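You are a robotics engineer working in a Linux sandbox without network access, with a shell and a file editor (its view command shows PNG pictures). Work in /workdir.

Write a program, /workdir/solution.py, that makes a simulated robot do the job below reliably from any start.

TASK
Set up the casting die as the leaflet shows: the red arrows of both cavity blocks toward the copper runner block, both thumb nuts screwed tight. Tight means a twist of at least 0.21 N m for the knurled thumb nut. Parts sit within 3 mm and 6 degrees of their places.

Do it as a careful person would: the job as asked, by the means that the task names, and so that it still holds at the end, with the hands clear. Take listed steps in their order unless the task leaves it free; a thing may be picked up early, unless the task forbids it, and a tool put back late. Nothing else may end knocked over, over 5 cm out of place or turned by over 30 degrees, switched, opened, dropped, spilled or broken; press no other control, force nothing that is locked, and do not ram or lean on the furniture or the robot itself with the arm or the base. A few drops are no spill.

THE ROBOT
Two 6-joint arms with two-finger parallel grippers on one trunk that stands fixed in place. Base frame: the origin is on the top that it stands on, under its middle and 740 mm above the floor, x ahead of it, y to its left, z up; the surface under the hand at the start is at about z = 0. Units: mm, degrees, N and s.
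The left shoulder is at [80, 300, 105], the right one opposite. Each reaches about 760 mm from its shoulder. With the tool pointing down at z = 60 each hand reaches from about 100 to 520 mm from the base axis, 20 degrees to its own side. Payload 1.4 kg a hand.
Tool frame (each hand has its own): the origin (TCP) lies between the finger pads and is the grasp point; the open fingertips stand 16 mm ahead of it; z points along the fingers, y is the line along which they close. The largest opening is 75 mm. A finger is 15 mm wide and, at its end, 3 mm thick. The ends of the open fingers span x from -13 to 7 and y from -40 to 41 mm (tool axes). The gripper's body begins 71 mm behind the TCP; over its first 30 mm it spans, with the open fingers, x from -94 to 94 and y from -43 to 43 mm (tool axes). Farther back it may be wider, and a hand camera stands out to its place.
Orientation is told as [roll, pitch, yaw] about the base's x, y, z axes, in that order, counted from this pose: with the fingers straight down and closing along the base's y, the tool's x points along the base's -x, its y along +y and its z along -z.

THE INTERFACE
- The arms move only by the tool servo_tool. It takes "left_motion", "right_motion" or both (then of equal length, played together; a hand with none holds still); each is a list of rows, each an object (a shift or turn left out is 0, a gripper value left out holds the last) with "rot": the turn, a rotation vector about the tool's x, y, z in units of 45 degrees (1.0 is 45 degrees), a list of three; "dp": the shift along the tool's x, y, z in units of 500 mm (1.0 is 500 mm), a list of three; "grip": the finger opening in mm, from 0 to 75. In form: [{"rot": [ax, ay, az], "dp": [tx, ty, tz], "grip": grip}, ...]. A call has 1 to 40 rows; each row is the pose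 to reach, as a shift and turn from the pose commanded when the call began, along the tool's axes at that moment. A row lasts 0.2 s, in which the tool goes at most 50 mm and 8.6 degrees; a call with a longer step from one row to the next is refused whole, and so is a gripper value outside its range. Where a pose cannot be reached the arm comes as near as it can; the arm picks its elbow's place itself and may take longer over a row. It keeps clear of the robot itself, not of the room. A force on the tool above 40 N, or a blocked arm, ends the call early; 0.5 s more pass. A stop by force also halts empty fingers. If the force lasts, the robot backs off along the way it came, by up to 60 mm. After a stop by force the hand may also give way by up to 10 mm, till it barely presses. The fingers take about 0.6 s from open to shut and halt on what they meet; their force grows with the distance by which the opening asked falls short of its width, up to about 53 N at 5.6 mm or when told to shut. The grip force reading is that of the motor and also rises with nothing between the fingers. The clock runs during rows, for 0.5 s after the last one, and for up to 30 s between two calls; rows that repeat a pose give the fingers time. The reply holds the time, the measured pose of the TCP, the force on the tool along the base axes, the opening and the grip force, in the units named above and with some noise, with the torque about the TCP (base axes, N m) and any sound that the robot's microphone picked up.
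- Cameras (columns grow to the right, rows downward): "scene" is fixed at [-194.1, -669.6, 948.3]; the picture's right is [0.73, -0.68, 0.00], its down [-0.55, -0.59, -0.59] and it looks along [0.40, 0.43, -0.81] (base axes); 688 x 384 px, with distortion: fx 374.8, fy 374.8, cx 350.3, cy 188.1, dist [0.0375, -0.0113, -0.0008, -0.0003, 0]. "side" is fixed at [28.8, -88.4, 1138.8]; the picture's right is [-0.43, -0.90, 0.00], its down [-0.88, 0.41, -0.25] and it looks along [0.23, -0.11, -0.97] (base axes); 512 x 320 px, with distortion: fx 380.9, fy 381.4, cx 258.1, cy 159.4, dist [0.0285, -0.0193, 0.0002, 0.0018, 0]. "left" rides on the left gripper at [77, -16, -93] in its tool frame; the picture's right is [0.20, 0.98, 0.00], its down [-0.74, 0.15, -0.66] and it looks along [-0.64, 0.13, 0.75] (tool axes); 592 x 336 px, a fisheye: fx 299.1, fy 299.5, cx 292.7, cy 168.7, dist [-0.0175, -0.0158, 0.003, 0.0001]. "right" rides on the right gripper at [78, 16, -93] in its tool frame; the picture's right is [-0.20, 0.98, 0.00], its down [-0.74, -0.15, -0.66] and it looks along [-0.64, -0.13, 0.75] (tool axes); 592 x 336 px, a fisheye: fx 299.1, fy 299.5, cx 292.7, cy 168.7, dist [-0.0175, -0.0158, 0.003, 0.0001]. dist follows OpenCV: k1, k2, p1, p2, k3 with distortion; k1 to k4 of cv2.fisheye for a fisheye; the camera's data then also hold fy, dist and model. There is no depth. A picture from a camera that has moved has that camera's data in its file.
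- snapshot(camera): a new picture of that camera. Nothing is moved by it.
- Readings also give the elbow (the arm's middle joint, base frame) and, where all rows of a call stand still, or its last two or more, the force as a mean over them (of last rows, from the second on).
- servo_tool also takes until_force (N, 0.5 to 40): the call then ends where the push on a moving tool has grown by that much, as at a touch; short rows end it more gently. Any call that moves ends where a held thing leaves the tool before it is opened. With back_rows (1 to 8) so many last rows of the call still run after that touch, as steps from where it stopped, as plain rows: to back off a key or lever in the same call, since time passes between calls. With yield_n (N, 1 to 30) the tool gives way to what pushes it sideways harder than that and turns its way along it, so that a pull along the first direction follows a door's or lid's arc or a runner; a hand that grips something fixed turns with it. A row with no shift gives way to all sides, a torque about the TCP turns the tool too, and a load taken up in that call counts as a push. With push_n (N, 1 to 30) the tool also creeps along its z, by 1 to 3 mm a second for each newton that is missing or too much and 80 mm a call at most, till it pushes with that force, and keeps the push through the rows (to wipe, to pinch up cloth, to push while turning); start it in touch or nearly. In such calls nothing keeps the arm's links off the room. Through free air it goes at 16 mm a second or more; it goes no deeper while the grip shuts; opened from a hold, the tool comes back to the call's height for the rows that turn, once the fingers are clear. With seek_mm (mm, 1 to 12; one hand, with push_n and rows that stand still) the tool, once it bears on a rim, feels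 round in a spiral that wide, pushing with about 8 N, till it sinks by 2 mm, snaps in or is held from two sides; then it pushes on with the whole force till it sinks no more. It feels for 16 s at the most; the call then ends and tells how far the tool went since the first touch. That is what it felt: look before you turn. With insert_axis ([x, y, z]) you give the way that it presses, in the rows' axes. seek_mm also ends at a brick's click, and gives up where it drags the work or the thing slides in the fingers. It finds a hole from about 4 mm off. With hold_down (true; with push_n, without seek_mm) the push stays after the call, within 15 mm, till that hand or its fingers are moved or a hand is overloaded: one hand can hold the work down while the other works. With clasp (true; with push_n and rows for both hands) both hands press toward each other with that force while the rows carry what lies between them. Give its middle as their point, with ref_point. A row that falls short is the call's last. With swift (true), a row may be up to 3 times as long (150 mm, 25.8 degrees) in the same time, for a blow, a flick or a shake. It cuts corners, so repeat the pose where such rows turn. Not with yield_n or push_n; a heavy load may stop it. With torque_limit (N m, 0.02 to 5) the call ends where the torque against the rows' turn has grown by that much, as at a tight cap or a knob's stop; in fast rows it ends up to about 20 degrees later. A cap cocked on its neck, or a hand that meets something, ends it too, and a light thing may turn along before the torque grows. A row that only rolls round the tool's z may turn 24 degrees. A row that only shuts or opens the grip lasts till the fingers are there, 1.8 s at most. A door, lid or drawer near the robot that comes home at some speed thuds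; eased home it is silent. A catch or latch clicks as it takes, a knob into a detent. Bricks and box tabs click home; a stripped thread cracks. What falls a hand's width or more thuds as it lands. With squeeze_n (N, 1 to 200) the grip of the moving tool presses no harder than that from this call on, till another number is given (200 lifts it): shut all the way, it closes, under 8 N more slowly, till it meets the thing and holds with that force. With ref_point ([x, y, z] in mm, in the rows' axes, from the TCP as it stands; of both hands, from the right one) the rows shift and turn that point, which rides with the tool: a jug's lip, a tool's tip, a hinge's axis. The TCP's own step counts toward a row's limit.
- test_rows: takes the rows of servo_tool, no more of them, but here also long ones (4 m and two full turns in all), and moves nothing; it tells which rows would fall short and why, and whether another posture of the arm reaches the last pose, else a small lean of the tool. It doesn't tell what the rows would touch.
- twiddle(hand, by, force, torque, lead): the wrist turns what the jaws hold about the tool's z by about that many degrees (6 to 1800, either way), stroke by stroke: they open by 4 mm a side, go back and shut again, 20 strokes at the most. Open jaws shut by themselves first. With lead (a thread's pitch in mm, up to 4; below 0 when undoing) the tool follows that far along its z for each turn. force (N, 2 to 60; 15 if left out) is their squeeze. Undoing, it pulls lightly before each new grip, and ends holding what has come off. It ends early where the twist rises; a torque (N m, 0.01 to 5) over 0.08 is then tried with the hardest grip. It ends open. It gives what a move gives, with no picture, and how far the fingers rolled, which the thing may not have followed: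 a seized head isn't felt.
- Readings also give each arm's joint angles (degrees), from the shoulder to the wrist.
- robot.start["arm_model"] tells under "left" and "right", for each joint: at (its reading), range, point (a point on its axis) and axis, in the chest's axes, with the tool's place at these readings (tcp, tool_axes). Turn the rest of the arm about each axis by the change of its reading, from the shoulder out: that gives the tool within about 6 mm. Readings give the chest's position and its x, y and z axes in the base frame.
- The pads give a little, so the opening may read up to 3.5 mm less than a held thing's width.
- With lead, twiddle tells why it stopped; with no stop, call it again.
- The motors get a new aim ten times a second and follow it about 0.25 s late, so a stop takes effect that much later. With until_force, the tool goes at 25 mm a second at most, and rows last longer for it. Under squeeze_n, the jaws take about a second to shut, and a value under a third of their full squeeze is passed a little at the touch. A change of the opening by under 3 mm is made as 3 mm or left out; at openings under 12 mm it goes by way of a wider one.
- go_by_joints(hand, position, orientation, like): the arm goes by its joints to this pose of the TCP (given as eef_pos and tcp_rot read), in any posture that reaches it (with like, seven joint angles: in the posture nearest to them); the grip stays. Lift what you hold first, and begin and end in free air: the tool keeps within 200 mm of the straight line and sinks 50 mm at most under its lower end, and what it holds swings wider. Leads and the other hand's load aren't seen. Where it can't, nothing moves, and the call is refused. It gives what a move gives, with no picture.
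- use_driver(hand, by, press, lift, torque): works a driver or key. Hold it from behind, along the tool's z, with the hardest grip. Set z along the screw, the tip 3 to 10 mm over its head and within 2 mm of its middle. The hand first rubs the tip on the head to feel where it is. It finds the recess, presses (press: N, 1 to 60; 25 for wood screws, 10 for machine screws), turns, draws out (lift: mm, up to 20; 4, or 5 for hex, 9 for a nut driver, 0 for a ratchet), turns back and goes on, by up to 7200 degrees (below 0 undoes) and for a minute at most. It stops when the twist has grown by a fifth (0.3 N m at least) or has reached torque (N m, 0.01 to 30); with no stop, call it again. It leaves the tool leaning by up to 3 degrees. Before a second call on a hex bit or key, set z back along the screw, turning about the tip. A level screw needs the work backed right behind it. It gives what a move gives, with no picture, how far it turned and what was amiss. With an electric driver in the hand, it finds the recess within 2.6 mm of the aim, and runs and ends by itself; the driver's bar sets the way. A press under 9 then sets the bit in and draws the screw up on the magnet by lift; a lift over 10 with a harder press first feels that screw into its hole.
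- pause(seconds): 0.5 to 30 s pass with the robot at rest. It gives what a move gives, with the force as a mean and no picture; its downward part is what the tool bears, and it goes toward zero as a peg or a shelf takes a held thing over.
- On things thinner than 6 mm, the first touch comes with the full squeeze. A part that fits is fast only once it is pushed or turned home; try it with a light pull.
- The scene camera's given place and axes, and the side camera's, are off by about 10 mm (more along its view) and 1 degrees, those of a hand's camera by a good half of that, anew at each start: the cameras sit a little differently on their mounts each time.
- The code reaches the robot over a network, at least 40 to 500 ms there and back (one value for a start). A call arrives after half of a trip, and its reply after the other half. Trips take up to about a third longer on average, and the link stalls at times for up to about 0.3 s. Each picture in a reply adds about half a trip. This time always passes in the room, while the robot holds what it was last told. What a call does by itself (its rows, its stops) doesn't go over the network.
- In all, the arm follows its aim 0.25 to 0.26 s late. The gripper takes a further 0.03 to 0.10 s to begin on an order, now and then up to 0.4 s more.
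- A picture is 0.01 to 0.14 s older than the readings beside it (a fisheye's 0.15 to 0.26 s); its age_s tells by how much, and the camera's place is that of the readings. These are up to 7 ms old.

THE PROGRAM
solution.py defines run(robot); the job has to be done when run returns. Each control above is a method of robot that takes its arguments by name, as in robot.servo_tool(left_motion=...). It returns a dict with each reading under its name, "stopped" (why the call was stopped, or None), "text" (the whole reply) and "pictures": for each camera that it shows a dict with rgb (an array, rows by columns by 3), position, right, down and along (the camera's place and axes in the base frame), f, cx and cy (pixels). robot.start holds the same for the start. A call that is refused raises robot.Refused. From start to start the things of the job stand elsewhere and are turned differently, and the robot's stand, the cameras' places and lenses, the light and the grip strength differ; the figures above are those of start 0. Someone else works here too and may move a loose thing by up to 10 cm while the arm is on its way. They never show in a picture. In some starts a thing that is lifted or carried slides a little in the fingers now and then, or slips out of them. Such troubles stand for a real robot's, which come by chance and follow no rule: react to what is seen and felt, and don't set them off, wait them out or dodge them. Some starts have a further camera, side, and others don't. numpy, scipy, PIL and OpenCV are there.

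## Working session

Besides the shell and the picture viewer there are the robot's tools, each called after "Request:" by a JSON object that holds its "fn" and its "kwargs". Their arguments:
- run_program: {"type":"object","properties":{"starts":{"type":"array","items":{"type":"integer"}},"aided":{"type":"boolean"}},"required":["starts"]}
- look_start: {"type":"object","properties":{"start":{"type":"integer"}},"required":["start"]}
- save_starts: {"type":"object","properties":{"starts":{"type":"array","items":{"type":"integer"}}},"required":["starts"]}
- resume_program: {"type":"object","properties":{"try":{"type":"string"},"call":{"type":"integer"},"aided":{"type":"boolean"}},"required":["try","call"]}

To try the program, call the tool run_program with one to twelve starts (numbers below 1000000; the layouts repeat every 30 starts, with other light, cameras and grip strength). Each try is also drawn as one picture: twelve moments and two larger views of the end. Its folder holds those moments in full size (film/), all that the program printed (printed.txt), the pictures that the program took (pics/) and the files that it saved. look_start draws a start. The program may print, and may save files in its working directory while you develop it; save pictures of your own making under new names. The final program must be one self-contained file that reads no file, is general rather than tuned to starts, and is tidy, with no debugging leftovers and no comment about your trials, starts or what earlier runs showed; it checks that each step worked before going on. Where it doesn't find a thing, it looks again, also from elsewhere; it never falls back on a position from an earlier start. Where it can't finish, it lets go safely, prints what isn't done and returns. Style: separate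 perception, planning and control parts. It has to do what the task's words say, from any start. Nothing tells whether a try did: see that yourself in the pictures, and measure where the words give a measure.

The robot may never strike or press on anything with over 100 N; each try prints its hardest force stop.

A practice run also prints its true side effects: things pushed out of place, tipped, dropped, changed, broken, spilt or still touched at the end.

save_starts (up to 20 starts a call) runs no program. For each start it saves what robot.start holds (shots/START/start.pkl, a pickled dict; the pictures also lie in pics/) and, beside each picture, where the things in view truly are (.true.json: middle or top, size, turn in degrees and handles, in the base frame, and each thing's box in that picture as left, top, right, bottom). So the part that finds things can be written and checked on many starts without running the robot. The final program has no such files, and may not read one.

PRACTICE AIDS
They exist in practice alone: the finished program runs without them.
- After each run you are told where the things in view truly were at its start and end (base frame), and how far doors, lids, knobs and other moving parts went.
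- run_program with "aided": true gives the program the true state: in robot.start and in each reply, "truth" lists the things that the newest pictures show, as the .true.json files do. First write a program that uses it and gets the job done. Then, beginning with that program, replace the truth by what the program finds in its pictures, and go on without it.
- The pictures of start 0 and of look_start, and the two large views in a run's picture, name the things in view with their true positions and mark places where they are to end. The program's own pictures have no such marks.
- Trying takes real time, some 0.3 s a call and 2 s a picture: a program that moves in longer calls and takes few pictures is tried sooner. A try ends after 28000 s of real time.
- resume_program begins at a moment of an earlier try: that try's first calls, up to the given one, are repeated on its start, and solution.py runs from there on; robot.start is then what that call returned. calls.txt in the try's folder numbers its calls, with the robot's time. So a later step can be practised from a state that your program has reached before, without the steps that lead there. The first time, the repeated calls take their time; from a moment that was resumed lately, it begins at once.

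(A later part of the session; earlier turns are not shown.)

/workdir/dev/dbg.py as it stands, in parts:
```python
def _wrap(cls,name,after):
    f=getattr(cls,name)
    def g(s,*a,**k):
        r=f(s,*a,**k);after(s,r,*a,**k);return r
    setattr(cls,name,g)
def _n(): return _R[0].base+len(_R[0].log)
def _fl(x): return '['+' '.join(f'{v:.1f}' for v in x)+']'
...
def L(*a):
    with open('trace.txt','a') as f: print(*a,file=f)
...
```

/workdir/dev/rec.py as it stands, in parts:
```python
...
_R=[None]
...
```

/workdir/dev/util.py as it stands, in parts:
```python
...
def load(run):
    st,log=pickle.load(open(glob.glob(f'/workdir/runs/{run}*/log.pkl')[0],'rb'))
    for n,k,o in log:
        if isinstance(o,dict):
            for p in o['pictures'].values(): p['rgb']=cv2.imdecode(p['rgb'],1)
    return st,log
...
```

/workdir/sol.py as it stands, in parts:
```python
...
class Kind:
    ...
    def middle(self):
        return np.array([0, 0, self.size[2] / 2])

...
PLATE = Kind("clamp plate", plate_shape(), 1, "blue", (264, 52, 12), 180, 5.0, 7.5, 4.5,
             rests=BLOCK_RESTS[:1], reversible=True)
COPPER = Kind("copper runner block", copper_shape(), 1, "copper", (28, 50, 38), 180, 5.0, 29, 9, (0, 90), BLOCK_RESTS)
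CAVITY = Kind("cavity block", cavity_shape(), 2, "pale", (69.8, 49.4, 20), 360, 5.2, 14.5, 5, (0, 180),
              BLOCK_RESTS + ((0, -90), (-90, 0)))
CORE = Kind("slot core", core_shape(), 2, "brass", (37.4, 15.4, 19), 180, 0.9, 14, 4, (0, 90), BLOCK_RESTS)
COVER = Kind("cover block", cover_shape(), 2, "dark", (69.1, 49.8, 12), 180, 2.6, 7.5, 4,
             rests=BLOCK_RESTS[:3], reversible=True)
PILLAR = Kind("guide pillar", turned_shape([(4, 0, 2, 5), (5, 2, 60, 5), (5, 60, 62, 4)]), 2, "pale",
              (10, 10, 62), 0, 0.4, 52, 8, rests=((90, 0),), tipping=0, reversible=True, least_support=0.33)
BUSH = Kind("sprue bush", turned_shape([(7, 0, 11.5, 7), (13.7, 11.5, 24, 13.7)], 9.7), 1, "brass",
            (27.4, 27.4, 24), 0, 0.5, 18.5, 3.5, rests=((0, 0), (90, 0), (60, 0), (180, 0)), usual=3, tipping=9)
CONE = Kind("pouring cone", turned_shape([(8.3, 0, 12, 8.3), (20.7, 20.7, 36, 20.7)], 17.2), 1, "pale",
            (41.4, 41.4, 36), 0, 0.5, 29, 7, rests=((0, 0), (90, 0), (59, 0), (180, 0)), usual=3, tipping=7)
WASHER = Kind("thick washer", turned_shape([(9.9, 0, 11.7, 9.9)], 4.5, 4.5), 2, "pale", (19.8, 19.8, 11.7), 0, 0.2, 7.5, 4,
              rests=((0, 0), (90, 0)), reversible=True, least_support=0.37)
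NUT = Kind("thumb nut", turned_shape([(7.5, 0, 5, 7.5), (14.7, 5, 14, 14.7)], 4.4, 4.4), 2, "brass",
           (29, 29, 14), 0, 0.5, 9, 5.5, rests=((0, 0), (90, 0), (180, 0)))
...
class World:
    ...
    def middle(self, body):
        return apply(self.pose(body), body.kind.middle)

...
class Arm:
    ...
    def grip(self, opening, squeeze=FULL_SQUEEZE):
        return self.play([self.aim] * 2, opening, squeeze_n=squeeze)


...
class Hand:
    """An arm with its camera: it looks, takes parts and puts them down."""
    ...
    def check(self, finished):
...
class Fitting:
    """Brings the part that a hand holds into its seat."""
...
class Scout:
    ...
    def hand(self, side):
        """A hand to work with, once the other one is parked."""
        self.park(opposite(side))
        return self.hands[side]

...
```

```bash
cd /workdir && cat > dev/x11.py <<'E'
# practice only: lets go of some parts on the way, to try the recovery
_plan={}
def _drop(hand,when):
    if not _plan:
        st=_R[0].start;rng=np.random.default_rng(int(abs(st['left_eef_pos'][0]*10+st['right_eef_pos'][1]*1000+st['left_eef_pos'][2]*100000)))
        kinds=[COPPER,CAVITY,CORE,COVER,PILLAR,BUSH,CONE,WASHER,NUT,PLATE]
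        for i in rng.choice(10,3,replace=False,p=np.array([1,1,1,1,1,1,1,1,1,.4])/9.4): _plan[kinds[i].name]=rng.choice(['lift','lane','hover'],p=[.5,.2,.3])
        L('PLAN',_plan);_plan['x']=0
    if hand.load and _plan.get(hand.load.kind.name)==when:
        _plan[hand.load.kind.name]=None;L(_n(),'DROP',hand.load.kind.name,when,_fl(hand.world.middle(hand.load)));print('DROP',hand.load.kind.name,when)
        hand.arm.grip(hand.arm.gap+6);hand.arm.grip(0);hand.check(True)
_wrap(Hand,'take',lambda s,r,m:_drop(s,'lift'))
_wrap(Fitting,'approach',lambda s,r:_drop(s.hand,'lane'))
_settle=Hand.settle
_inatt=[False]
_att=Fitting.attempt
def _attempt(s,st):
    _inatt[0]=True
    try: return _att(s,st)
    finally: _inatt[0]=False
Fitting.attempt=_attempt
_wrap(Hand,'settle',lambda s,r,*a,**k:_inatt[0] and _drop(s,'hover'))
E
cat src/66_screwing.py | sed -n 1,134p; python3 build.py dev/rec.py dev/dbg.py dev/noscrew.py dev/x11.py && python3 -c "import solution" && cp -r src src_048
```

```text
# ======================================================================================
# Control: screwing a nut down
# ======================================================================================

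THREAD_PITCH = 1.25
ROLL_STEP = 7.0
ROUND_NUT = NUT.size[0] + 14        # the opening in which the fingers come and go
LIGHT_SQUEEZE, HARD_SQUEEZE = 11, 46
TIGHT, SURELY_TIGHT = 0.21, 0.32    # N m


class Screwing:
    """Turns a nut that is on its stud, stroke by stroke.

    The pads slip round the nut at about 0.01 N m for each newton of squeeze, so they act as a clutch.
    """

    def __init__(self, hand, seat):
        self.hand, self.arm, self.world, self.seat, self.nut = hand, hand.arm, hand.world, seat, seat.body
        self.twist = 0.0

    @property
    def frame(self):
        return self.world.goal_of(self.seat)

    @property
    def height(self):
        return (inverse(self.frame) @ self.world.pose(self.nut))[2, 3]

    def tool_for(self, yaw, lift=0.0):
        return self.frame @ shift(z=self.height + lift - 2) @ grasp_of(NUT, yaw, 0)

    def sweep(self):
        """The yaws and postures of the longest clockwise stroke round the nut."""
        side, space = self.hand.side, Space(self.world, self.hand.bench, self.hand.side, self.nut)
        ahead = self.arm.chain.bearing(self.frame[:3, 3]) - yaw_of(self.frame)
        runs = [[]]
        for yaw in ahead + np.arange(128, -129, -ROLL_STEP):
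            joints = self.world.solve(side, self.tool_for(yaw), runs[-1][-1][1] if runs[-1] else None, margin=5)
            if joints is not None and space.room(joints, ROUND_NUT)[0] > 3 and self.arm.hampering(joints) < np.inf:
                runs[-1].append((yaw, joints))
            else:
                runs.append([])
        longest = max(runs, key=len)
        if len(longest) < 5:
            raise Trouble(f"the {side} hand has no room to turn the nut")
        return [yaw for yaw, _ in longest], [joints for _, joints in longest]

    @property
    def at_nut(self):
        return length((self.world.pose(self.hand.side) - self.tool_for(0))[:3, 3]) < 12

    def look(self):
        self.world.shake(self.nut, np.array([0, 0, 1.0, 0, 0, 0]))
        self.hand.look(self.nut)

    def reach(self):
        """Brings the open fingers round the nut."""
        self.hand.open_to(ROUND_NUT)
        yaws, _ = self.sweep()
        yaw = yaws[len(yaws) // 2]
        self.hand.fly(self.hand.posture_for(self.tool_for(yaw, 36), near=False), ROUND_NUT)
        self.look()
        self.hand.settle(self.tool_for(yaw, 22))
        self.look()
        self.hand.settle(self.tool_for(yaw))

    def leave(self):
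        if self.at_nut:
            self.hand.ease(shift(z=36) @ self.world.pose(self.hand.side), stride=4, fading=2)

    def wind_back(self):
        """Turns the open hand to the start of a stroke; returns the stroke's postures."""
        _, postures = self.sweep()
        nearest = np.abs(np.array(postures) - self.arm.goal).max(axis=1).argmin()
        self.hand.check(self.arm.travel(postures[nearest::-1], stride=6.1 * ROLL_STEP))
        self.hand.settle()
        self.look()
        return postures

    def turn(self, postures):
        """Turns through these postures; returns the twist that is felt at the end, or None if the pads let go."""
        finished = self.arm.travel(postures[1:], push=DOWN, stride=6.1 * ROLL_STEP)
        self.hand.sync()
        if not finished:
            return None
        lag = self.arm.goal - self.arm.joints + self.arm.give(self.arm.goal, DOWN)
        by_lag = STIFFNESS * lag @ (postures[-1] - postures[-2]) / ROLL_STEP
        return (by_lag + self.arm.torque[2] - JOINT_FRICTION_TORQUE) / 2

    def let_go(self):
        self.hand.check(self.arm.grip(NUT.size[0] + 11))

    def stroke(self):
        """One light stroke; returns how far that takes a free nut down."""
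        postures = self.wind_back()
        self.hand.check(self.arm.grip(0, LIGHT_SQUEEZE))
        self.turn(postures)
        self.let_go()
        return (len(postures) - 1) * ROLL_STEP / 360 * THREAD_PITCH

    def run_down(self):
        """Runs the nut down to just above its washer."""
        spare = self.height + 6
        while self.height > 2.1:
            spare -= self.stroke()
            if spare < 0:
                raise Trouble("the nut doesn't run down")

    def snug(self):
        self.look()
        left = self.height + 0.6
        while left > 0:
            left -= self.stroke()

    def tighten(self):
        """Turns with a hard grip till a firm twist is felt twice."""
        felt = []
        for squeeze in (HARD_SQUEEZE,) * 3 + (FULL_SQUEEZE,) * 3:
            postures = self.wind_back()
            self.hand.check(self.arm.grip(0, squeeze))
            for first in range(0, len(postures) - 3, 3):
                twist = self.turn(postures[first:first + 4])
                if twist is None:
                    break
                felt.append(twist)
                self.twist = sorted([0.0] + felt[-4:])[-2]
                if self.twist > SURELY_TIGHT:
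                    break
            self.let_go()
            if self.twist > SURELY_TIGHT:
                return
        if self.twist < TIGHT:
            raise Trouble("the nut doesn't get tight")
```

Request:
{"fn": "run_program", "kwargs": {"starts": [150,151,152,153,154,155,156,157,159,161,163,167]}}

```text
start 150: the program ran to its end; ended at 1358 s after 1451 calls; force stops 0; side effects: sd core0 is still touched; picture: runs/048_start150/film.png
truly, at the start (base frame, mm): copper runner block middle [453.0, 148.0, 19.0], turned -128.0 degrees; cavity block middle [116.0, 35.0, 10.0], turned -134.0 degrees; slot core middle [176.0, -165.0, 10.0], turned 108.0 degrees; cover block middle [289.0, 75.0, 6.0], turned -130.0 degrees; thick washer middle [132.0, 109.0, 6.0], turned -5.0 degrees; cavity block middle [335.0, -363.0, 10.0], turned -98.0 degrees; slot core middle [179.0, -675.0, 10.0], turned 140.0 degrees; cover block middle [181.0, -315.0, 6.0], turned -87.0 degrees; thick washer middle [227.0, -579.0, 6.0], turned 31.0 degrees; guide pillar middle [125.0, -462.0, 35.0], turned -89.0 degrees; clamp plate middle [435.0, -146.0, 6.0], turned -87.0 degrees; sprue bush middle [484.0, -377.0, 12.0], turned -4.0 degrees; pouring cone middle [387.0, -278.0, 18.0], turned 3.0 degrees; knurled thumb nut middle [122.0, -53.0, 7.0], turned 122.0 degrees; knurled thumb nut middle [293.0, -552.0, 7.0], turned -122.0 degrees; die bolster middle [285.0, -160.0, 45.0], turned -90.0 degrees
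truly, at the end (base frame, mm): copper runner block middle [285.0, -160.0, 29.0], turned 90.0 degrees; cavity block middle [285.0, -110.0, 26.0], turned -90.0 degrees; slot core middle [307.0, -126.0, 72.0], turned 88.0 degrees; cover block middle [289.0, 75.0, 6.0], turned -130.0 degrees; thick washer middle [132.0, 109.0, 6.0], turned -5.0 degrees; cavity block middle [285.0, -209.0, 26.0], turned 90.0 degrees; slot core middle [285.0, -110.0, 38.0], turned -90.0 degrees; cover block middle [181.0, -315.0, 6.0], turned -87.0 degrees; thick washer middle [227.0, -579.0, 6.0], turned 31.0 degrees; guide pillar middle [125.0, -462.0, 35.0], turned -89.0 degrees; clamp plate middle [435.0, -146.0, 6.0], turned -87.0 degrees; sprue bush middle [484.0, -377.0, 12.0], turned -4.0 degrees; pouring cone middle [387.0, -278.0, 18.0], turned 3.0 degrees; knurled thumb nut middle [122.0, -53.0, 7.0], turned 122.0 degrees; knurled thumb nut middle [293.0, -552.0, 7.0], turned -122.0 degrees; die bolster middle [285.0, -160.0, 45.0], turned -90.0 degrees
Trouble: the copper runner block isn't where it was
  at 615
DROP cavity block lane
Trouble: the cavity block slipped out of the hand
  at 900
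DROP slot core lane
Trouble: the slot core slipped out of the hand
  at 1241
Trouble: the slot core doesn't go in
  at 1445
Trouble: there is no place to set the slot core down
  at 1446
Trouble: there is no place to set the slot core down
  at 1447
Trouble: there is no place to set the slot core down
  at 1448
Trouble: there is no place to set the slot core down
  at 1449
Trouble: there is no place to set the slot core down
Stopped: there is no place to set the slot core down
Stopped: there is no place to set the slot core down
Not done: slot core not in place, slot core not in place, cover block not in place, cover block not in place, guide pillar not in place, guide pillar not in place, clamp plate not in place, sprue bush not in place, pouring cone not in place, thick washer not in place, thick washer not in place, thumb nut not in place, thumb nut not in place, thumb nut not tight, thumb nut not tight
cpu 94 calls 1451

start 151: the program ran to its end; ended at 1895 s after 1335 calls; force stops 0; side effects: none; picture: runs/048_start151/film.png
truly, at the start (base frame, mm): copper runner block middle [484.0, 273.0, 19.0], turned 47.0 degrees; cavity block middle [136.0, 31.0, 10.0], turned 99.0 degrees; slot core middle [241.0, 356.0, 10.0], turned -88.0 degrees; cover block middle [133.0, -86.0, 6.0], turned -136.0 degrees; thick washer middle [289.0, 301.0, 6.0], turned 78.0 degrees; cavity block middle [274.0, -348.0, 10.0], turned -77.0 degrees; slot core middle [454.0, -184.0, 10.0], turned -73.0 degrees; cover block middle [152.0, -213.0, 6.0], turned 54.0 degrees; thick washer middle [378.0, -294.0, 6.0], turned -66.0 degrees; guide pillar middle [265.0, -440.0, 35.0], turned -114.0 degrees; guide pillar middle [311.0, -460.0, 35.0],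 turned -114.0 degrees; clamp plate middle [422.0, 65.0, 6.0], turned 81.0 degrees; sprue bush middle [367.0, -144.0, 12.0], turned 50.0 degrees; pouring cone middle [451.0, -330.0, 18.0], turned 121.0 degrees; knurled thumb nut middle [191.0, 121.0, 7.0], turned -100.0 degrees; knurled thumb nut middle [151.0, -487.0, 7.0], turned 11.0 degrees
truly, at the end (base frame, mm): copper runner block middle [285.0, -60.0, 29.0], turned 90.0 degrees; cavity block middle [285.0, -109.0, 26.0], turned 90.0 degrees; slot core middle [285.0, -11.0, 38.0], turned -90.0 degrees; cover block middle [285.0, -11.0, 42.0], turned -91.0 degrees; thick washer middle [289.0, 301.0, 6.0], turned 78.0 degrees; cavity block middle [285.0, -11.0, 26.0], turned -90.0 degrees; slot core middle [284.0, -110.0, 38.0], turned 90.0 degrees; cover block middle [284.0, -110.0, 42.0], turned -90.0 degrees; thick washer middle [378.0, -294.0, 6.0], turned -66.0 degrees; guide pillar middle [285.0, -180.0, 37.0], turned -165.0 degrees; guide pillar middle [202.0, -284.0, 5.0], turned -57.0 degrees; clamp plate middle [422.0, 65.0, 6.0], turned 81.0 degrees; sprue bush middle [367.0, -144.0, 12.0], turned 50.0 degrees; pouring cone middle [451.0, -330.0, 18.0], turned 121.0 degrees; knurled thumb nut middle [191.0, 121.0, 7.0], turned -100.0 degrees; knurled thumb nut middle [151.0, -487.0, 7.0], turned 11.0 degrees
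DROP cover block hover
Trouble: the cover block slipped out of the hand
  at 729
DROP guide pillar hover
Trouble: the guide pillar isn't seen in the hand
  at 936
Trouble: no way is found to take the guide pillar to its place
  at 1022
Stopped: no guide pillar is found
Not done: guide pillar not in place, clamp plate not in place, sprue bush not in place, pouring cone not in place, thick washer not in place, thick washer not in place, thumb nut not in place, thumb nut not in place, thumb nut not tight, thumb nut not tight
cpu 178 calls 1335

start 152: the program ran to its end; ended at 2359 s after 2440 calls; force stops 0; side effects: none; picture: runs/048_start152/film.png
truly, at the start (base frame, mm): copper runner block middle [504.0, 234.0, 19.0], turned 27.0 degrees; cavity block middle [284.0, 311.0, 10.0], turned -145.0 degrees; slot core middle [273.0, 43.0, 10.0], turned -86.0 degrees; cover block middle [94.0, -143.0, 6.0], turned -32.0 degrees; thick washer middle [227.0, 155.0, 6.0], turned 12.0 degrees; cavity block middle [322.0, -389.0, 10.0], turned -95.0 degrees; slot core middle [473.0, -343.0, 10.0], turned 92.0 degrees; cover block middle [435.0, -472.0, 6.0], turned -61.0 degrees; thick washer middle [370.0, -167.0, 6.0], turned -124.0 degrees; guide pillar middle [165.0, -594.0, 35.0], turned -64.0 degrees; guide pillar middle [210.0, -572.0, 35.0], turned -64.0 degrees; clamp plate middle [460.0, -124.0, 6.0], turned -90.0 degrees; sprue bush middle [494.0, -445.0, 12.0], turned -123.0 degrees; pouring cone middle [163.0, -428.0, 18.0], turned 131.0 degrees; knurled thumb nut middle [377.0, 128.0, 7.0], turned -141.0 degrees; knurled thumb nut middle [207.0, -213.0, 7.0], turned 171.0 degrees
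truly, at the end (base frame, mm): copper runner block middle [285.0, -160.0, 29.0], turned -90.0 degrees; cavity block middle [285.0, -111.0, 26.0], turned -90.0 degrees; slot core middle [284.0, -111.0, 38.0], turned -90.0 degrees; cover block middle [285.0, -209.0, 42.0], turned -90.0 degrees; thick washer middle [285.0, -63.0, 66.0], turned 117.0 degrees; cavity block middle [285.0, -209.0, 26.0], turned 90.0 degrees; cover block middle [284.0, -111.0, 42.0], turned 90.0 degrees; thick washer middle [285.0, -257.0, 66.0], turned -151.0 degrees; guide pillar middle [285.0, -280.0, 37.0], turned -75.0 degrees; guide pillar middle [285.0, -40.0, 37.0], turned 121.0 degrees; clamp plate middle [284.0, -159.0, 54.0], turned 90.0 degrees; sprue bush middle [284.0, -159.0, 60.0], turned -107.0 degrees; pouring cone middle [284.0, -159.0, 82.0], turned -33.0 degrees; knurled thumb nut middle [285.0, -63.0, 86.0], turned 58.0 degrees; knurled thumb nut middle [285.0, -257.0, 86.0], turned 128.0 degrees; wooden pin stand middle [241.0, -558.0, 11.0], turned -63.0 degrees
Trouble: the copper runner block isn't where it was
  at 436
Trouble: the cavity block isn't where it was
  at 640
DROP cavity block hover
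Trouble: the cavity block slipped out of the hand
  at 667
DROP pouring cone hover
Trouble: the pouring cone slipped out of the hand
  at 1962
DROP thick washer lift
Trouble: the thick washer slipped out of the hand
  at 2139
Trouble: the thumb nut isn't where it was
  at 2392
Not done: thumb nut not tight, thumb nut not tight
cpu 156 calls 2440

start 153: the program ran to its end; ended at 3393 s after 2880 calls; force stops 0; side effects: sd nut0 on the floor; picture: runs/048_start153/film.png
truly, at the start (base frame, mm): copper runner block middle [229.0, 85.0, 19.0], turned -97.0 degrees; cavity block middle [334.0, 72.0, 10.0], turned -138.0 degrees; slot core middle [530.0, 162.0, 10.0], turned -121.0 degrees; cover block middle [92.0, -125.0, 6.0], turned 41.0 degrees; thick washer middle [416.0, 24.0, 6.0], turned -97.0 degrees; cavity block middle [250.0, -441.0, 10.0], turned 172.0 degrees; slot core middle [251.0, -697.0, 10.0], turned -87.0 degrees; cover block middle [183.0, -237.0, 6.0], turned -110.0 degrees; thick washer middle [328.0, -406.0, 6.0], turned 5.0 degrees; guide pillar middle [128.0, -566.0, 35.0], turned -107.0 degrees; guide pillar middle [175.0, -581.0, 35.0], turned -107.0 degrees; clamp plate middle [464.0, -191.0, 6.0], turned -88.0 degrees; sprue bush middle [230.0, -653.0, 14.0], turned -17.0 degrees; pouring cone middle [189.0, -538.0, 19.0], turned 144.0 degrees; knurled thumb nut middle [198.0, 7.0, 7.0], turned 73.0 degrees; knurled thumb nut middle [368.0, -544.0, 7.0], turned 139.0 degrees
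truly, at the end (base frame, mm): copper runner block middle [285.0, -160.0, 29.0], turned 90.0 degrees; cavity block middle [285.0, -111.0, 26.0], turned -90.0 degrees; slot core middle [285.0, -111.0, 38.0], turned 90.0 degrees; cover block middle [285.0, -209.0, 42.0], turned 90.0 degrees; thick washer middle [285.0, -256.0, 66.0], turned 62.0 degrees; cavity block middle [285.0, -210.0, 26.0], turned 90.0 degrees; slot core middle [285.0, -209.0, 38.0], turned 90.0 degrees; cover block middle [285.0, -111.0, 42.0], turned -90.0 degrees; thick washer middle [285.0, -63.0, 66.0], turned 80.0 degrees; guide pillar middle [285.0, -280.0, 37.0], turned -75.0 degrees; guide pillar middle [285.0, -40.0, 37.0], turned 63.0 degrees; clamp plate middle [284.0, -159.0, 54.0], turned -90.0 degrees; sprue bush middle [284.0, -160.0, 60.0], turned 110.0 degrees; pouring cone middle [284.0, -160.0, 82.0], turned -85.0 degrees; knurled thumb nut middle [3.0, -153.0, -733.0], turned 133.0 degrees; knurled thumb nut middle [285.0, -257.0, 86.0], turned -119.0 degrees
DROP cavity block lift
Trouble: the cavity block slipped out of the hand
  at 424
DROP thick washer lane
Trouble: the thick washer slipped out of the hand
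  at 2276
Trouble: the thick washer doesn't go in
  at 2486
DROP thumb nut hover
Trouble: the thumb nut slipped out of the hand
  at 2606
Stopped: no thumb nut is found
Not done: thumb nut not in place, thumb nut not tight, thumb nut not tight
cpu 174 calls 2880

start 154: the program ran to its end; ended at 2154 s after 2280 calls; force stops 0; side effects: none; picture: runs/048_start154/film.png
truly, at the start (base frame, mm): copper runner block middle [188.0, 178.0, 19.0], turned -38.0 degrees; cavity block middle [324.0, 128.0, 10.0], turned 73.0 degrees; slot core middle [190.0, -60.0, 10.0], turned 144.0 degrees; cover block middle [242.0, 32.0, 6.0], turned -173.0 degrees; thick washer middle [166.0, 41.0, 6.0], turned 162.0 degrees; cavity block middle [393.0, -682.0, 10.0], turned 142.0 degrees; slot core middle [110.0, -154.0, 10.0], turned 140.0 degrees; cover block middle [143.0, -434.0, 6.0], turned -133.0 degrees; thick washer middle [111.0, -558.0, 6.0], turned 93.0 degrees; guide pillar middle [232.0, -567.0, 35.0], turned -91.0 degrees; guide pillar middle [282.0, -567.0, 35.0], turned -91.0 degrees; clamp plate middle [436.0, -173.0, 6.0], turned -88.0 degrees; sprue bush middle [395.0, -518.0, 12.0], turned 0.0 degrees; pouring cone middle [464.0, -279.0, 30.0], turned -109.0 degrees; knurled thumb nut middle [365.0, -199.0, 7.0], turned 173.0 degrees; knurled thumb nut middle [427.0, -403.0, 7.0], turned -70.0 degrees
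truly, at the end (base frame, mm): copper runner block middle [285.0, -160.0, 29.0], turned -90.0 degrees; cavity block middle [285.0, -210.0, 26.0], turned 90.0 degrees; slot core middle [285.0, -110.0, 38.0], turned 90.0 degrees; cover block middle [285.0, -110.0, 42.0], turned -90.0 degrees; thick washer middle [285.0, -257.0, 66.0], turned 152.0 degrees; cavity block middle [285.0, -110.0, 26.0], turned -90.0 degrees; slot core middle [285.0, -209.0, 38.0], turned 90.0 degrees; cover block middle [285.0, -209.0, 42.0], turned 90.0 degrees; thick washer middle [285.0, -63.0, 66.0], turned -130.0 degrees; guide pillar middle [285.0, -280.0, 37.0], turned -75.0 degrees; guide pillar middle [285.0, -40.0, 37.0], turned -30.0 degrees; clamp plate middle [284.0, -159.0, 54.0], turned -90.0 degrees; sprue bush middle [284.0, -159.0, 60.0], turned 123.0 degrees; pouring cone middle [285.0, -159.0, 82.0], turned -3.0 degrees; knurled thumb nut middle [285.0, -63.0, 86.0], turned -99.0 degrees; knurled thumb nut middle [285.0, -257.0, 86.0], turned 3.0 degrees
Trouble: the right hand doesn't get to the cavity block
  at 567
DROP cover block lift
Trouble: the cover block slipped out of the hand
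  at 1406
DROP guide pillar lift
Trouble: the guide pillar slipped out of the hand
  at 1603
DROP thick washer lane
Trouble: the thick washer slipped out of the hand
  at 2122
Not done: thumb nut not tight, thumb nut not tight
cpu 131 calls 2280

start 155: the program ran to its end; ended at 2795 s after 2198 calls; force stops 0; side effects: none; picture: runs/048_start155/film.png
truly, at the start (base frame, mm): copper runner block middle [428.0, 117.0, 19.0], turned 116.0 degrees; cavity block middle [179.0, 68.0, 10.0], turned 162.0 degrees; slot core middle [159.0, -185.0, 10.0], turned 132.0 degrees; cover block middle [125.0, -95.0, 6.0], turned -10.0 degrees; thick washer middle [381.0, 4.0, 6.0], turned 153.0 degrees; cavity block middle [345.0, -487.0, 10.0], turned -38.0 degrees; slot core middle [430.0, -505.0, 10.0], turned 73.0 degrees; cover block middle [215.0, -773.0, 6.0], turned -61.0 degrees; thick washer middle [144.0, -387.0, 6.0], turned 106.0 degrees; guide pillar middle [245.0, -665.0, 35.0], turned -90.0 degrees; guide pillar middle [295.0, -665.0, 35.0], turned -90.0 degrees; clamp plate middle [413.0, -231.0, 6.0], turned -84.0 degrees; sprue bush middle [392.0, -739.0, 12.0], turned 68.0 degrees; pouring cone middle [143.0, -579.0, 18.0], turned -57.0 degrees; knurled thumb nut middle [251.0, -69.0, 7.0], turned -111.0 degrees; knurled thumb nut middle [124.0, -505.0, 7.0], turned -23.0 degrees
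truly, at the end (base frame, mm): copper runner block middle [285.0, -260.0, 29.0], turned -90.0 degrees; cavity block middle [285.0, -211.0, 26.0], turned -90.0 degrees; slot core middle [284.0, -309.0, 38.0], turned 90.0 degrees; cover block middle [285.0, -210.0, 42.0], turned 90.0 degrees; thick washer middle [285.0, -163.0, 66.0], turned -61.0 degrees; cavity block middle [285.0, -309.0, 26.0], turned 90.0 degrees; slot core middle [285.0, -211.0, 38.0], turned -90.0 degrees; cover block middle [284.0, -309.0, 42.0], turned -90.0 degrees; thick washer middle [285.0, -358.0, 66.0], turned 45.0 degrees; guide pillar middle [285.0, -140.0, 37.0], turned 135.0 degrees; guide pillar middle [285.0, -380.0, 37.0], turned -14.0 degrees; clamp plate middle [284.0, -259.0, 54.0], turned -90.0 degrees; sprue bush middle [284.0, -260.0, 60.0], turned 68.0 degrees; pouring cone middle [284.0, -260.0, 82.0], turned 19.0 degrees; knurled thumb nut middle [285.0, -162.0, 79.0], turned 179.0 degrees; knurled thumb nut middle [285.0, -357.0, 86.0], turned 7.0 degrees
Trouble: the cavity block slipped out of the hand
  at 583
DROP slot core lift
Trouble: the slot core slipped out of the hand
  at 997
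Trouble: the cover block isn't where it was
  at 1221
DROP cover block lift
Trouble: the cover block slipped out of the hand
  at 1307
DROP thick washer lift
Trouble: the thick washer slipped out of the hand
  at 1868
Trouble: the thick washer isn't seen in the hand
  at 1925
Trouble: the thumb nut isn't where it was
  at 2075
Trouble: the thumb nut isn't where it was
  at 2083
Not done: thumb nut not tight, thumb nut not tight
cpu 162 calls 2198

start 156: the program ran to its end; ended at 2725 s after 2052 calls; force stops 0; side effects: sd nut0 on the floor; picture: runs/048_start156/film.png
truly, at the start (base frame, mm): copper runner block middle [344.0, 334.0, 19.0], turned -2.0 degrees; cavity block middle [143.0, 120.0, 10.0], turned 85.0 degrees; slot core middle [547.0, 302.0, 10.0], turned 1.0 degrees; cover block middle [186.0, 244.0, 6.0], turned 108.0 degrees; thick washer middle [325.0, 449.0, 6.0], turned -119.0 degrees; cavity block middle [437.0, -224.0, 10.0], turned -39.0 degrees; slot core middle [185.0, -40.0, 10.0], turned -36.0 degrees; cover block middle [261.0, -173.0, 6.0], turned -28.0 degrees; thick washer middle [354.0, -217.0, 6.0], turned 162.0 degrees; guide pillar middle [222.0, -409.0, 35.0], turned -86.0 degrees; guide pillar middle [272.0, -405.0, 35.0], turned -86.0 degrees; clamp plate middle [428.0, 95.0, 6.0], turned -107.0 degrees; sprue bush middle [503.0, -334.0, 12.0], turned -23.0 degrees; pouring cone middle [404.0, -26.0, 30.0], turned -164.0 degrees; knurled thumb nut middle [408.0, 282.0, 7.0], turned 128.0 degrees; knurled thumb nut middle [155.0, -228.0, 7.0], turned -177.0 degrees
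truly, at the end (base frame, mm): copper runner block middle [285.0, 40.0, 29.0], turned -90.0 degrees; cavity block middle [285.0, 89.0, 26.0], turned -90.0 degrees; slot core middle [285.0, -10.0, 38.0], turned -90.0 degrees; cover block middle [284.0, 88.0, 42.0], turned 90.0 degrees; cavity block middle [285.0, -10.0, 26.0], turned 90.0 degrees; slot core middle [285.0, 89.0, 38.0], turned 90.0 degrees; cover block middle [285.0, -10.0, 42.0], turned 90.0 degrees; thick washer middle [285.0, -57.0, 66.0], turned 60.0 degrees; clamp plate middle [286.0, 41.0, 54.0], turned -90.0 degrees; sprue bush middle [285.0, 41.0, 60.0], turned 40.0 degrees; pouring cone middle [285.0, 41.0, 82.0], turned -131.0 degrees; knurled thumb nut middle [285.0, -57.0, 86.0], turned 128.0 degrees; wooden pin stand middle [306.0, -403.0, 11.0], turned -86.0 degrees; die bolster middle [285.0, 40.0, 45.0], turned -90.0 degrees; trial shot middle [567.0, -390.0, 25.0], turned -98.0 degrees; safety goggles middle [610.0, -560.0, 37.0], turned -105.0 degrees
DROP slot core lane
Trouble: the slot core slipped out of the hand
  at 740
DROP clamp plate hover
Trouble: the clamp plate slipped out of the hand
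  at 1363
Trouble: the thick washer isn't where it was
  at 1621
DROP thumb nut hover
Trouble: the thumb nut slipped out of the hand
  at 1790
Stopped: no thumb nut is found
Not done: thumb nut not in place, thumb nut not tight, thumb nut not tight
cpu 157 calls 2052

start 157: the program ran to its end; ended at 2426 s after 2578 calls; force stops 0; side effects: none; picture: runs/048_start157/film.png
truly, at the start (base frame, mm): copper runner block middle [466.0, 620.0, 19.0], turned -101.0 degrees; cavity block middle [235.0, 670.0, 10.0], turned 12.0 degrees; slot core middle [143.0, 542.0, 10.0], turned 34.0 degrees; cover block middle [384.0, 433.0, 6.0], turned -11.0 degrees; thick washer middle [122.0, 399.0, 6.0], turned 163.0 degrees; cavity block middle [349.0, 41.0, 10.0], turned -178.0 degrees; slot core middle [102.0, 102.0, 10.0], turned -88.0 degrees; cover block middle [377.0, -216.0, 6.0], turned -135.0 degrees; thick washer middle [144.0, -257.0, 6.0], turned 21.0 degrees; guide pillar middle [232.0, -35.0, 35.0], turned -89.0 degrees; guide pillar middle [282.0, -35.0, 35.0], turned -89.0 degrees; clamp plate middle [412.0, 250.0, 6.0], turned -97.0 degrees; sprue bush middle [458.0, -85.0, 12.0], turned 95.0 degrees; pouring cone middle [145.0, -146.0, 18.0], turned 76.0 degrees; knurled thumb nut middle [349.0, 589.0, 7.0], turned 85.0 degrees; knurled thumb nut middle [212.0, -105.0, 7.0], turned -151.0 degrees
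truly, at the end (base frame, mm): copper runner block middle [285.0, 240.0, 29.0], turned 90.0 degrees; cavity block middle [285.0, 289.0, 26.0], turned -90.0 degrees; slot core middle [285.0, 289.0, 38.0], turned -90.0 degrees; cover block middle [285.0, 289.0, 42.0], turned -90.0 degrees; thick washer middle [285.0, 143.0, 66.0], turned 165.0 degrees; cavity block middle [285.0, 190.0, 26.0], turned 90.0 degrees; slot core middle [284.0, 190.0, 38.0], turned -90.0 degrees; cover block middle [284.0, 190.0, 42.0], turned -90.0 degrees; thick washer middle [285.0, 337.0, 66.0], turned 102.0 degrees; guide pillar middle [285.0, 360.0, 37.0], turned 121.0 degrees; guide pillar middle [285.0, 120.0, 37.0], turned 135.0 degrees; clamp plate middle [284.0, 239.0, 54.0], turned 90.0 degrees; sprue bush middle [285.0, 240.0, 60.0], turned -175.0 degrees; pouring cone middle [285.0, 240.0, 82.0], turned 31.0 degrees; knurled thumb nut middle [285.0, 143.0, 86.0], turned -142.0 degrees; knurled thumb nut middle [285.0, 337.0, 86.0], turned 73.0 degrees
DROP cavity block hover
Trouble: the cavity block slipped out of the hand
  at 516
DROP sprue bush lift
Trouble: the sprue bush slipped out of the hand
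  at 1654
Trouble: the thick washer isn't where it was
  at 2335
DROP thumb nut lane
Trouble: the thumb nut slipped out of the hand
  at 2453
Not done: thumb nut not tight, thumb nut not tight
cpu 175 calls 2578

start 159: the program ran to its end; ended at 2253 s after 2254 calls; force stops 0; side effects: none; picture: runs/048_start159/film.png
truly, at the start (base frame, mm): copper runner block middle [519.0, 413.0, 19.0], turned 158.0 degrees; cavity block middle [174.0, 228.0, 10.0], turned -89.0 degrees; slot core middle [489.0, 278.0, 10.0], turned 91.0 degrees; cover block middle [221.0, 425.0, 6.0], turned 151.0 degrees; thick washer middle [123.0, 385.0, 6.0], turned -154.0 degrees; cavity block middle [163.0, 39.0, 10.0], turned -162.0 degrees; slot core middle [189.0, -365.0, 10.0], turned 3.0 degrees; cover block middle [522.0, -138.0, 6.0], turned -109.0 degrees; thick washer middle [153.0, -108.0, 6.0], turned -167.0 degrees; guide pillar middle [245.0, -265.0, 35.0], turned -90.0 degrees; guide pillar middle [295.0, -265.0, 35.0], turned -90.0 degrees; clamp plate middle [410.0, 206.0, 6.0], turned -80.0 degrees; sprue bush middle [476.0, -257.0, 12.0], turned 155.0 degrees; pouring cone middle [304.0, -159.0, 18.0], turned 110.0 degrees; knurled thumb nut middle [348.0, 447.0, 7.0], turned 152.0 degrees; knurled thumb nut middle [62.0, -95.0, 7.0], turned -35.0 degrees
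truly, at the end (base frame, mm): copper runner block middle [285.0, 140.0, 29.0], turned 90.0 degrees; cavity block middle [285.0, 189.0, 26.0], turned -90.0 degrees; slot core middle [285.0, 189.0, 38.0], turned -90.0 degrees; cover block middle [285.0, 189.0, 42.0], turned 90.0 degrees; thick washer middle [285.0, 238.0, 66.0], turned -124.0 degrees; cavity block middle [285.0, 90.0, 26.0], turned 90.0 degrees; slot core middle [284.0, 90.0, 38.0], turned -90.0 degrees; cover block middle [284.0, 90.0, 42.0], turned -90.0 degrees; thick washer middle [285.0, 43.0, 66.0], turned 148.0 degrees; guide pillar middle [285.0, 20.0, 37.0], turned -165.0 degrees; guide pillar middle [285.0, 260.0, 37.0], turned 30.0 degrees; clamp plate middle [284.0, 140.0, 54.0], turned -90.0 degrees; sprue bush middle [284.0, 140.0, 60.0], turned -101.0 degrees; pouring cone middle [284.0, 141.0, 82.0], turned 94.0 degrees; knurled thumb nut middle [285.0, 43.0, 86.0], turned 5.0 degrees; knurled thumb nut middle [285.0, 237.0, 86.0], turned 40.0 degrees
DROP copper runner block lift
Trouble: the copper runner block slipped out of the hand
  at 143
DROP guide pillar lift
Trouble: the guide pillar slipped out of the hand
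  at 1138
DROP thumb nut lift
Trouble: the thumb nut slipped out of the hand
  at 2160
Not done: thumb nut not tight, thumb nut not tight
cpu 149 calls 2254

start 161: the program ran to its end; ended at 2735 s after 2058 calls; force stops 0; side effects: none; picture: runs/048_start161/film.png
truly, at the start (base frame, mm): copper runner block middle [394.0, 216.0, 19.0], turned -165.0 degrees; cavity block middle [513.0, 321.0, 10.0], turned 63.0 degrees; slot core middle [213.0, 81.0, 10.0], turned 76.0 degrees; cover block middle [298.0, 317.0, 6.0], turned -167.0 degrees; thick washer middle [199.0, 268.0, 6.0], turned -87.0 degrees; cavity block middle [142.0, -114.0, 10.0], turned 67.0 degrees; slot core middle [410.0, -153.0, 10.0], turned 27.0 degrees; cover block middle [134.0, 30.0, 6.0], turned -8.0 degrees; thick washer middle [467.0, -192.0, 6.0], turned 60.0 degrees; guide pillar middle [257.0, -279.0, 35.0], turned -104.0 degrees; guide pillar middle [306.0, -291.0, 35.0], turned -104.0 degrees; clamp plate middle [415.0, 38.0, 6.0], turned -79.0 degrees; sprue bush middle [444.0, -438.0, 12.0], turned -47.0 degrees; pouring cone middle [176.0, -270.0, 18.0], turned 146.0 degrees; knurled thumb nut middle [386.0, 336.0, 7.0], turned 93.0 degrees; knurled thumb nut middle [295.0, -451.0, 7.0], turned -10.0 degrees
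truly, at the end (base frame, mm): copper runner block middle [285.0, 40.0, 29.0], turned -90.0 degrees; cavity block middle [285.0, 89.0, 26.0], turned -90.0 degrees; slot core middle [284.0, 89.0, 38.0], turned 90.0 degrees; cover block middle [284.0, -9.0, 42.0], turned 90.0 degrees; thick washer middle [284.0, 137.0, 66.0], turned 136.0 degrees; cavity block middle [285.0, -9.0, 26.0], turned 90.0 degrees; slot core middle [285.0, -9.0, 38.0], turned 90.0 degrees; cover block middle [284.0, 89.0, 42.0], turned -90.0 degrees; thick washer middle [285.0, -57.0, 66.0], turned 60.0 degrees; guide pillar middle [285.0, -80.0, 37.0], turned -149.0 degrees; guide pillar middle [285.0, 160.0, 37.0], turned -105.0 degrees; clamp plate middle [284.0, 40.0, 54.0], turned -90.0 degrees; sprue bush middle [284.0, 41.0, 60.0], turned 86.0 degrees; pouring cone middle [284.0, 40.0, 82.0], turned -125.0 degrees; knurled thumb nut middle [285.0, 137.0, 86.0], turned 2.0 degrees; knurled thumb nut middle [285.0, -57.0, 86.0], turned 80.0 degrees
DROP cavity block hover
Trouble: the cavity block slipped out of the hand
  at 281
DROP cover block lane
Trouble: the cover block slipped out of the hand
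  at 841
Trouble: the cover block isn't where it was
  at 929
DROP guide pillar lift
Trouble: the guide pillar slipped out of the hand
  at 1144
Not done: thumb nut not tight, thumb nut not tight
cpu 157 calls 2058

start 163: the program ran to its end; ended at 2256 s after 2111 calls; force stops 0; side effects: none; picture: runs/048_start163/film.png
truly, at the start (base frame, mm): copper runner block middle [282.0, 578.0, 19.0], turned 174.0 degrees; cavity block middle [118.0, 493.0, 10.0], turned -67.0 degrees; slot core middle [179.0, 183.0, 10.0], turned -86.0 degrees; cover block middle [418.0, 385.0, 6.0], turned -140.0 degrees; thick washer middle [181.0, 384.0, 6.0], turned 5.0 degrees; cavity block middle [162.0, -74.0, 10.0], turned 72.0 degrees; slot core middle [141.0, 85.0, 10.0], turned -89.0 degrees; cover block middle [252.0, -82.0, 6.0], turned 96.0 degrees; thick washer middle [382.0, 3.0, 6.0], turned -82.0 degrees; guide pillar middle [310.0, -246.0, 35.0], turned -70.0 degrees; guide pillar middle [357.0, -230.0, 35.0], turned -70.0 degrees; clamp plate middle [449.0, 158.0, 6.0], turned -96.0 degrees; sprue bush middle [284.0, -353.0, 12.0], turned -76.0 degrees; pouring cone middle [360.0, -343.0, 18.0], turned 127.0 degrees; knurled thumb nut middle [285.0, 327.0, 7.0], turned 172.0 degrees; knurled thumb nut middle [193.0, 55.0, 7.0], turned -146.0 degrees
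truly, at the end (base frame, mm): copper runner block middle [285.0, 140.0, 29.0], turned 90.0 degrees; cavity block middle [285.0, 91.0, 26.0], turned 90.0 degrees; slot core middle [284.0, 190.0, 38.0], turned -90.0 degrees; cover block middle [284.0, 190.0, 42.0], turned 90.0 degrees; thick washer middle [263.0, 209.0, 66.0], turned -102.0 degrees; cavity block middle [285.0, 190.0, 26.0], turned -90.0 degrees; slot core middle [284.0, 91.0, 38.0], turned -90.0 degrees; cover block middle [284.0, 91.0, 42.0], turned 90.0 degrees; thick washer middle [285.0, 237.0, 66.0], turned 161.0 degrees; guide pillar middle [285.0, 260.0, 37.0], turned 34.0 degrees; clamp plate middle [285.0, 139.0, 54.0], turned -90.0 degrees; sprue bush middle [284.0, 139.0, 60.0], turned -62.0 degrees; pouring cone middle [284.0, 138.0, 82.0], turned -98.0 degrees; knurled thumb nut middle [285.0, 327.0, 7.0], turned 172.0 degrees; knurled thumb nut middle [193.0, 55.0, 7.0], turned -146.0 degrees; wooden pin stand middle [390.0, -218.0, 11.0], turned -70.0 degrees
DROP cover block lift
Trouble: the cover block slipped out of the hand
  at 1104
DROP guide pillar hover
Trouble: the guide pillar slipped out of the hand
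  at 1277
DROP thick washer hover
Trouble: the thick washer slipped out of the hand
  at 1852
Stopped: no thick washer is found
Not done: thick washer not in place, thumb nut not in place, thumb nut not in place, thumb nut not tight, thumb nut not tight
cpu 181 calls 2111

start 167: the program ran to its end; ended at 2836 s after 2237 calls; force stops 0; side effects: none; picture: runs/048_start167/film.png
truly, at the start (base frame, mm): copper runner block middle [335.0, 37.0, 19.0], turned -146.0 degrees; cavity block middle [141.0, 31.0, 10.0], turned 167.0 degrees; slot core middle [464.0, 161.0, 10.0], turned -144.0 degrees; cover block middle [309.0, 297.0, 6.0], turned -124.0 degrees; thick washer middle [375.0, 100.0, 6.0], turned 8.0 degrees; cavity block middle [86.0, -137.0, 10.0], turned 14.0 degrees; slot core middle [299.0, -679.0, 10.0], turned -155.0 degrees; cover block middle [511.0, -422.0, 6.0], turned 43.0 degrees; guide pillar middle [200.0, -556.0, 35.0], turned -75.0 degrees; guide pillar middle [248.0, -543.0, 35.0], turned -75.0 degrees; clamp plate middle [422.0, -166.0, 6.0], turned -74.0 degrees; sprue bush middle [296.0, -434.0, 12.0], turned -42.0 degrees; pouring cone middle [386.0, -424.0, 18.0], turned -118.0 degrees; knurled thumb nut middle [186.0, 121.0, 7.0], turned -12.0 degrees; knurled thumb nut middle [127.0, -639.0, 7.0], turned 98.0 degrees; die bolster middle [285.0, -160.0, 45.0], turned -90.0 degrees
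truly, at the end (base frame, mm): copper runner block middle [285.0, -160.0, 29.0], turned -90.0 degrees; cavity block middle [285.0, -110.0, 26.0], turned -90.0 degrees; slot core middle [285.0, -110.0, 38.0], turned -90.0 degrees; cover block middle [285.0, -110.0, 42.0], turned 90.0 degrees; thick washer middle [285.0, -63.0, 66.0], turned 62.0 degrees; cavity block middle [285.0, -209.0, 26.0], turned 90.0 degrees; slot core middle [285.0, -210.0, 38.0], turned 90.0 degrees; cover block middle [285.0, -210.0, 42.0], turned 91.0 degrees; thick washer middle [285.0, -257.0, 66.0], turned 162.0 degrees; guide pillar middle [285.0, -40.0, 37.0], turned 60.0 degrees; guide pillar middle [285.0, -280.0, 37.0], turned -121.0 degrees; clamp plate middle [284.0, -159.0, 54.0], turned -90.0 degrees; sprue bush middle [284.0, -159.0, 60.0], turned 2.0 degrees; pouring cone middle [284.0, -159.0, 82.0], turned -30.0 degrees; knurled thumb nut middle [285.0, -257.0, 86.0], turned 62.0 degrees; knurled thumb nut middle [285.0, -63.0, 86.0], turned -127.0 degrees
Trouble: the cavity block slipped out of the hand
  at 432
DROP cavity block hover
Trouble: the cavity block slipped out of the hand
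  at 553
DROP pouring cone lane
Trouble: the pouring cone slipped out of the hand
  at 1903
DROP thick washer lane
Trouble: the thick washer slipped out of the hand
  at 2037
Not done: thumb nut not tight, thumb nut not tight
cpu 138 calls 2237
```

```bash
cd /workdir; for s in 150 152 155 156 157 161; do echo "== $s"; grep -B4 -A3 "isn't where" runs/048_start$s/trace.txt | grep -v "^--" | cut -c1-150; done | head -90; grep -c "isn't where" runs/047*/trace.txt | tr '\n' ' '
```

```text
== 150
  605 PUT True [180.0 0.0 0.0] 0
606 TAKE copper runner block right pitch 0 tilt 0  cost 4.6 2.3 seat [180.6 -0.2 -0.0]
  612 look 6 / 6 0.42/1.00   gap 48.0 w 0.0
  615 look 5 / 6 0.40/1.00 MISS  gap 48.0 w 0.0
615 TROUBLE the copper runner block isn't where it was
  634 READ 3 False [('copper runner block', '[180.4 -1.0 19.0]', 0)]
642 TAKE copper runner block right pitch 0 tilt 0  cost 4.5 2.3 seat [180.4 -1.0 -0.0]
  648 look 6 / 6 0.42/1.00   gap 48.0 w 0.0
== 152
  423 PUT True [160.0 -20.0 0.0] 0
427 TAKE copper runner block right pitch 0 tilt 0  cost 4.6 2.4 seat [160.0 -17.1 -0.0]
  433 look 4 / 4 0.41/1.00   gap 48.0 w 0.0
  436 look 3 / 4 0.38/1.00 MISS  gap 48.0 w 0.0
436 TROUBLE the copper runner block isn't where it was
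  455 READ 3 False [('copper runner block', '[159.5 -16.9 19.0]', 0)]
462 TAKE copper runner block right pitch 0 tilt 0  cost 4.6 2.4 seat [159.5 -16.9 -0.0]
  468 look 4 / 4 0.37/1.00   gap 48.0 w 0.0
  attempt True [8.0 5.0]
  498 look 5 / 5 0.47/0.81  [0.5 -0.0 -0.0 0.0 0.1 0.1] gap 37.8 w 0.0
638 TAKE cavity block right pitch 0 tilt 0  cost 7.2 5.0 seat [331.9 -383.2 -0.0]
  640 look 4 / 5 0.01/1.00 MISS  gap 69.9 w 0.0
640 TROUBLE the cavity block isn't where it was
  646 READ 3 False [('cavity block', '[415.4 -381.5 10.0]', 0)]
646 TAKE cavity block right pitch 0 tilt 0  cost 8.0 5.0 seat [415.4 -381.5 -0.0]
  648 look 4 / 4 0.65/1.00   gap 69.9 w 0.0
  2380 look 2 / 2 0.53/1.00   gap 38.6 w 0.0
  2380 PUT True [210.0 40.0 0.0] 0
2387 TAKE thumb nut right pitch 0 tilt 0  cost 6.8 3.6 seat [210.0 40.2 0.0]
  2392 look 2 / 3 0.37/1.00 MISS  gap 48.4 w 0.0
2392 TROUBLE the thumb nut isn't where it was
  2402 READ 3 False [('thumb nut', '[210.0 40.4 7.0]', 0)]
2403 TAKE thumb nut right pitch 0 tilt 0  cost 6.8 3.7 seat [210.0 40.4 0.0]
  2407 look 3 / 3 0.36/1.00   gap 48.4 w 0.0
== 155
  attempt True [4.0 10.0]
  1109 look 7 / 7 0.59/1.00  [0.4 -0.0 0.0 -0.0 0.0 -0.1] gap 46.7 w 0.0
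1214 TAKE cover block right pitch 10 tilt 0  cost 8.7 4.3 seat [118.5 -92.2 0.0]
  1221 look 0 / 2 0.02/1.00 MISS  gap 69.8 w 0.0
1221 TROUBLE the cover block isn't where it was
  1240 READ 3 False [('cover block', '[88.8 -14.7 6.0]', 0)]
1289 TAKE cover block right pitch 30 tilt 0  cost 9.1 5.1 seat [88.8 -14.7 -0.0]
  1296 look 1 / 1 0.52/1.00   gap 69.8 w 0.0
  attempt True [8.5 8.5]
  2056 look 5 / 5 0.60/0.92  [-0.4 0.3 -0.0 -0.0 -0.0 150.0] gap 28.6 w 0.0
2073 TAKE thumb nut right pitch 0 tilt 0  cost 5.3 2.5 seat [245.0 -67.0 -0.0]
  2075 look 3 / 4 0.03/1.00 MISS  gap 48.6 w 0.0
2075 TROUBLE the thumb nut isn't where it was
  2081 READ 3 False [('thumb nut', '[280.0 -18.2 6.9]', 0)]
2081 TAKE thumb nut right pitch 0 tilt 0  cost 5.5 2.5 seat [280.0 -18.2 -0.1]
  2083 look 1 / 2 0.34/1.00 MISS  gap 48.6 w 0.0
2083 TROUBLE the thumb nut isn't where it was
  2089 READ 3 False [('thumb nut', '[280.9 -17.2 7.0]', 0)]
2089 TAKE thumb nut right pitch 0 tilt 0  cost 5.5 2.5 seat [116.3 -501.9 -0.1]
  2097 look 1 / 1 0.52/1.00   gap 48.6 w 0.0
== 156
  attempt True [6.0 0.0]
  1482 look 3 / 3 0.77/1.00  [0.9 0.1 -0.1 -0.1 0.0 -150.0] gap 50.8 w 0.0
1619 TAKE thick washer left pitch 0 tilt 0  cost 7.6 4.9 seat [304.4 460.8 -0.0]
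  1621 look 1 / 2 0.04/1.00 MISS  gap 40.0 w 0.0
1621 TROUBLE the thick washer isn't where it was
  1627 READ 3 False [('thick washer', '[242.3 433.7 5.9]', 0)]
1658 TAKE thick washer left pitch 0 tilt 0  cost 7.5 4.9 seat [242.3 433.7 0.0]
  1663 look 2 / 2 0.55/1.00   gap 39.4 w 0.0
== 157
  attempt True [-8.5 8.5]
  2292 look 5 / 5 0.67/0.93  [-0.3 -0.6 -0.0 0.0 -0.0 -15.0] gap 28.6 w 0.0
2329 TAKE thick washer left pitch 37 tilt 0  cost 19.5 5.7 seat [136.7 -253.5 0.0]
  2335 look 0 / 1 0.32/1.00 MISS  gap 39.5 w 0.0
2335 TROUBLE the thick washer isn't where it was
  2355 READ 3 False [('thick washer', '[137.4 -254.0 5.8]', 0)]
2363 TAKE thick washer left pitch 37 tilt 0  cost 20.1 5.8 seat [137.4 -254.0 -0.0]
  2370 look 1 / 1 0.77/1.00   gap 39.5 w 0.0
== 161
  attempt True [-3.5 0.0]
  895 look 9 / 9 0.61/0.86  [-0.4 -0.3 0.0 0.0 -0.0 0.1] gap 59.6 w 0.0
923 TAKE cover block left pitch 10 tilt 0  cost 9.6 4.5 seat [118.6 24.0 -0.0]
  929 look 2 / 3 0.03/1.00 MISS  gap 69.5 w 0.0
929 TROUBLE the cover block isn't where it was
  948 READ 3 False [('cover block', '[125.2 -53.7 6.0]', 0)]
987 TAKE cover block left pitch 10 tilt 0  cost 8.7 4.5 seat [125.2 -53.7 -0.0]
  993 look 3 / 3 0.68/1.00   gap 69.5 w 0.0
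runs/047_start121/trace.txt:0 runs/047_start122/trace.txt:1 runs/047_start123/trace.txt:0 runs/047_start125/trace.txt:0 runs/047_start127/trace.txt:0 runs/047_start130/trace.txt:2 runs/047_start131/trace.txt:0 runs/047_start134/trace.txt:0 runs/047_start138/trace.txt:1 runs/047_start141/trace.txt:0 runs/047_start142/trace.txt:0 runs/047_start149/trace.txt:0 
```

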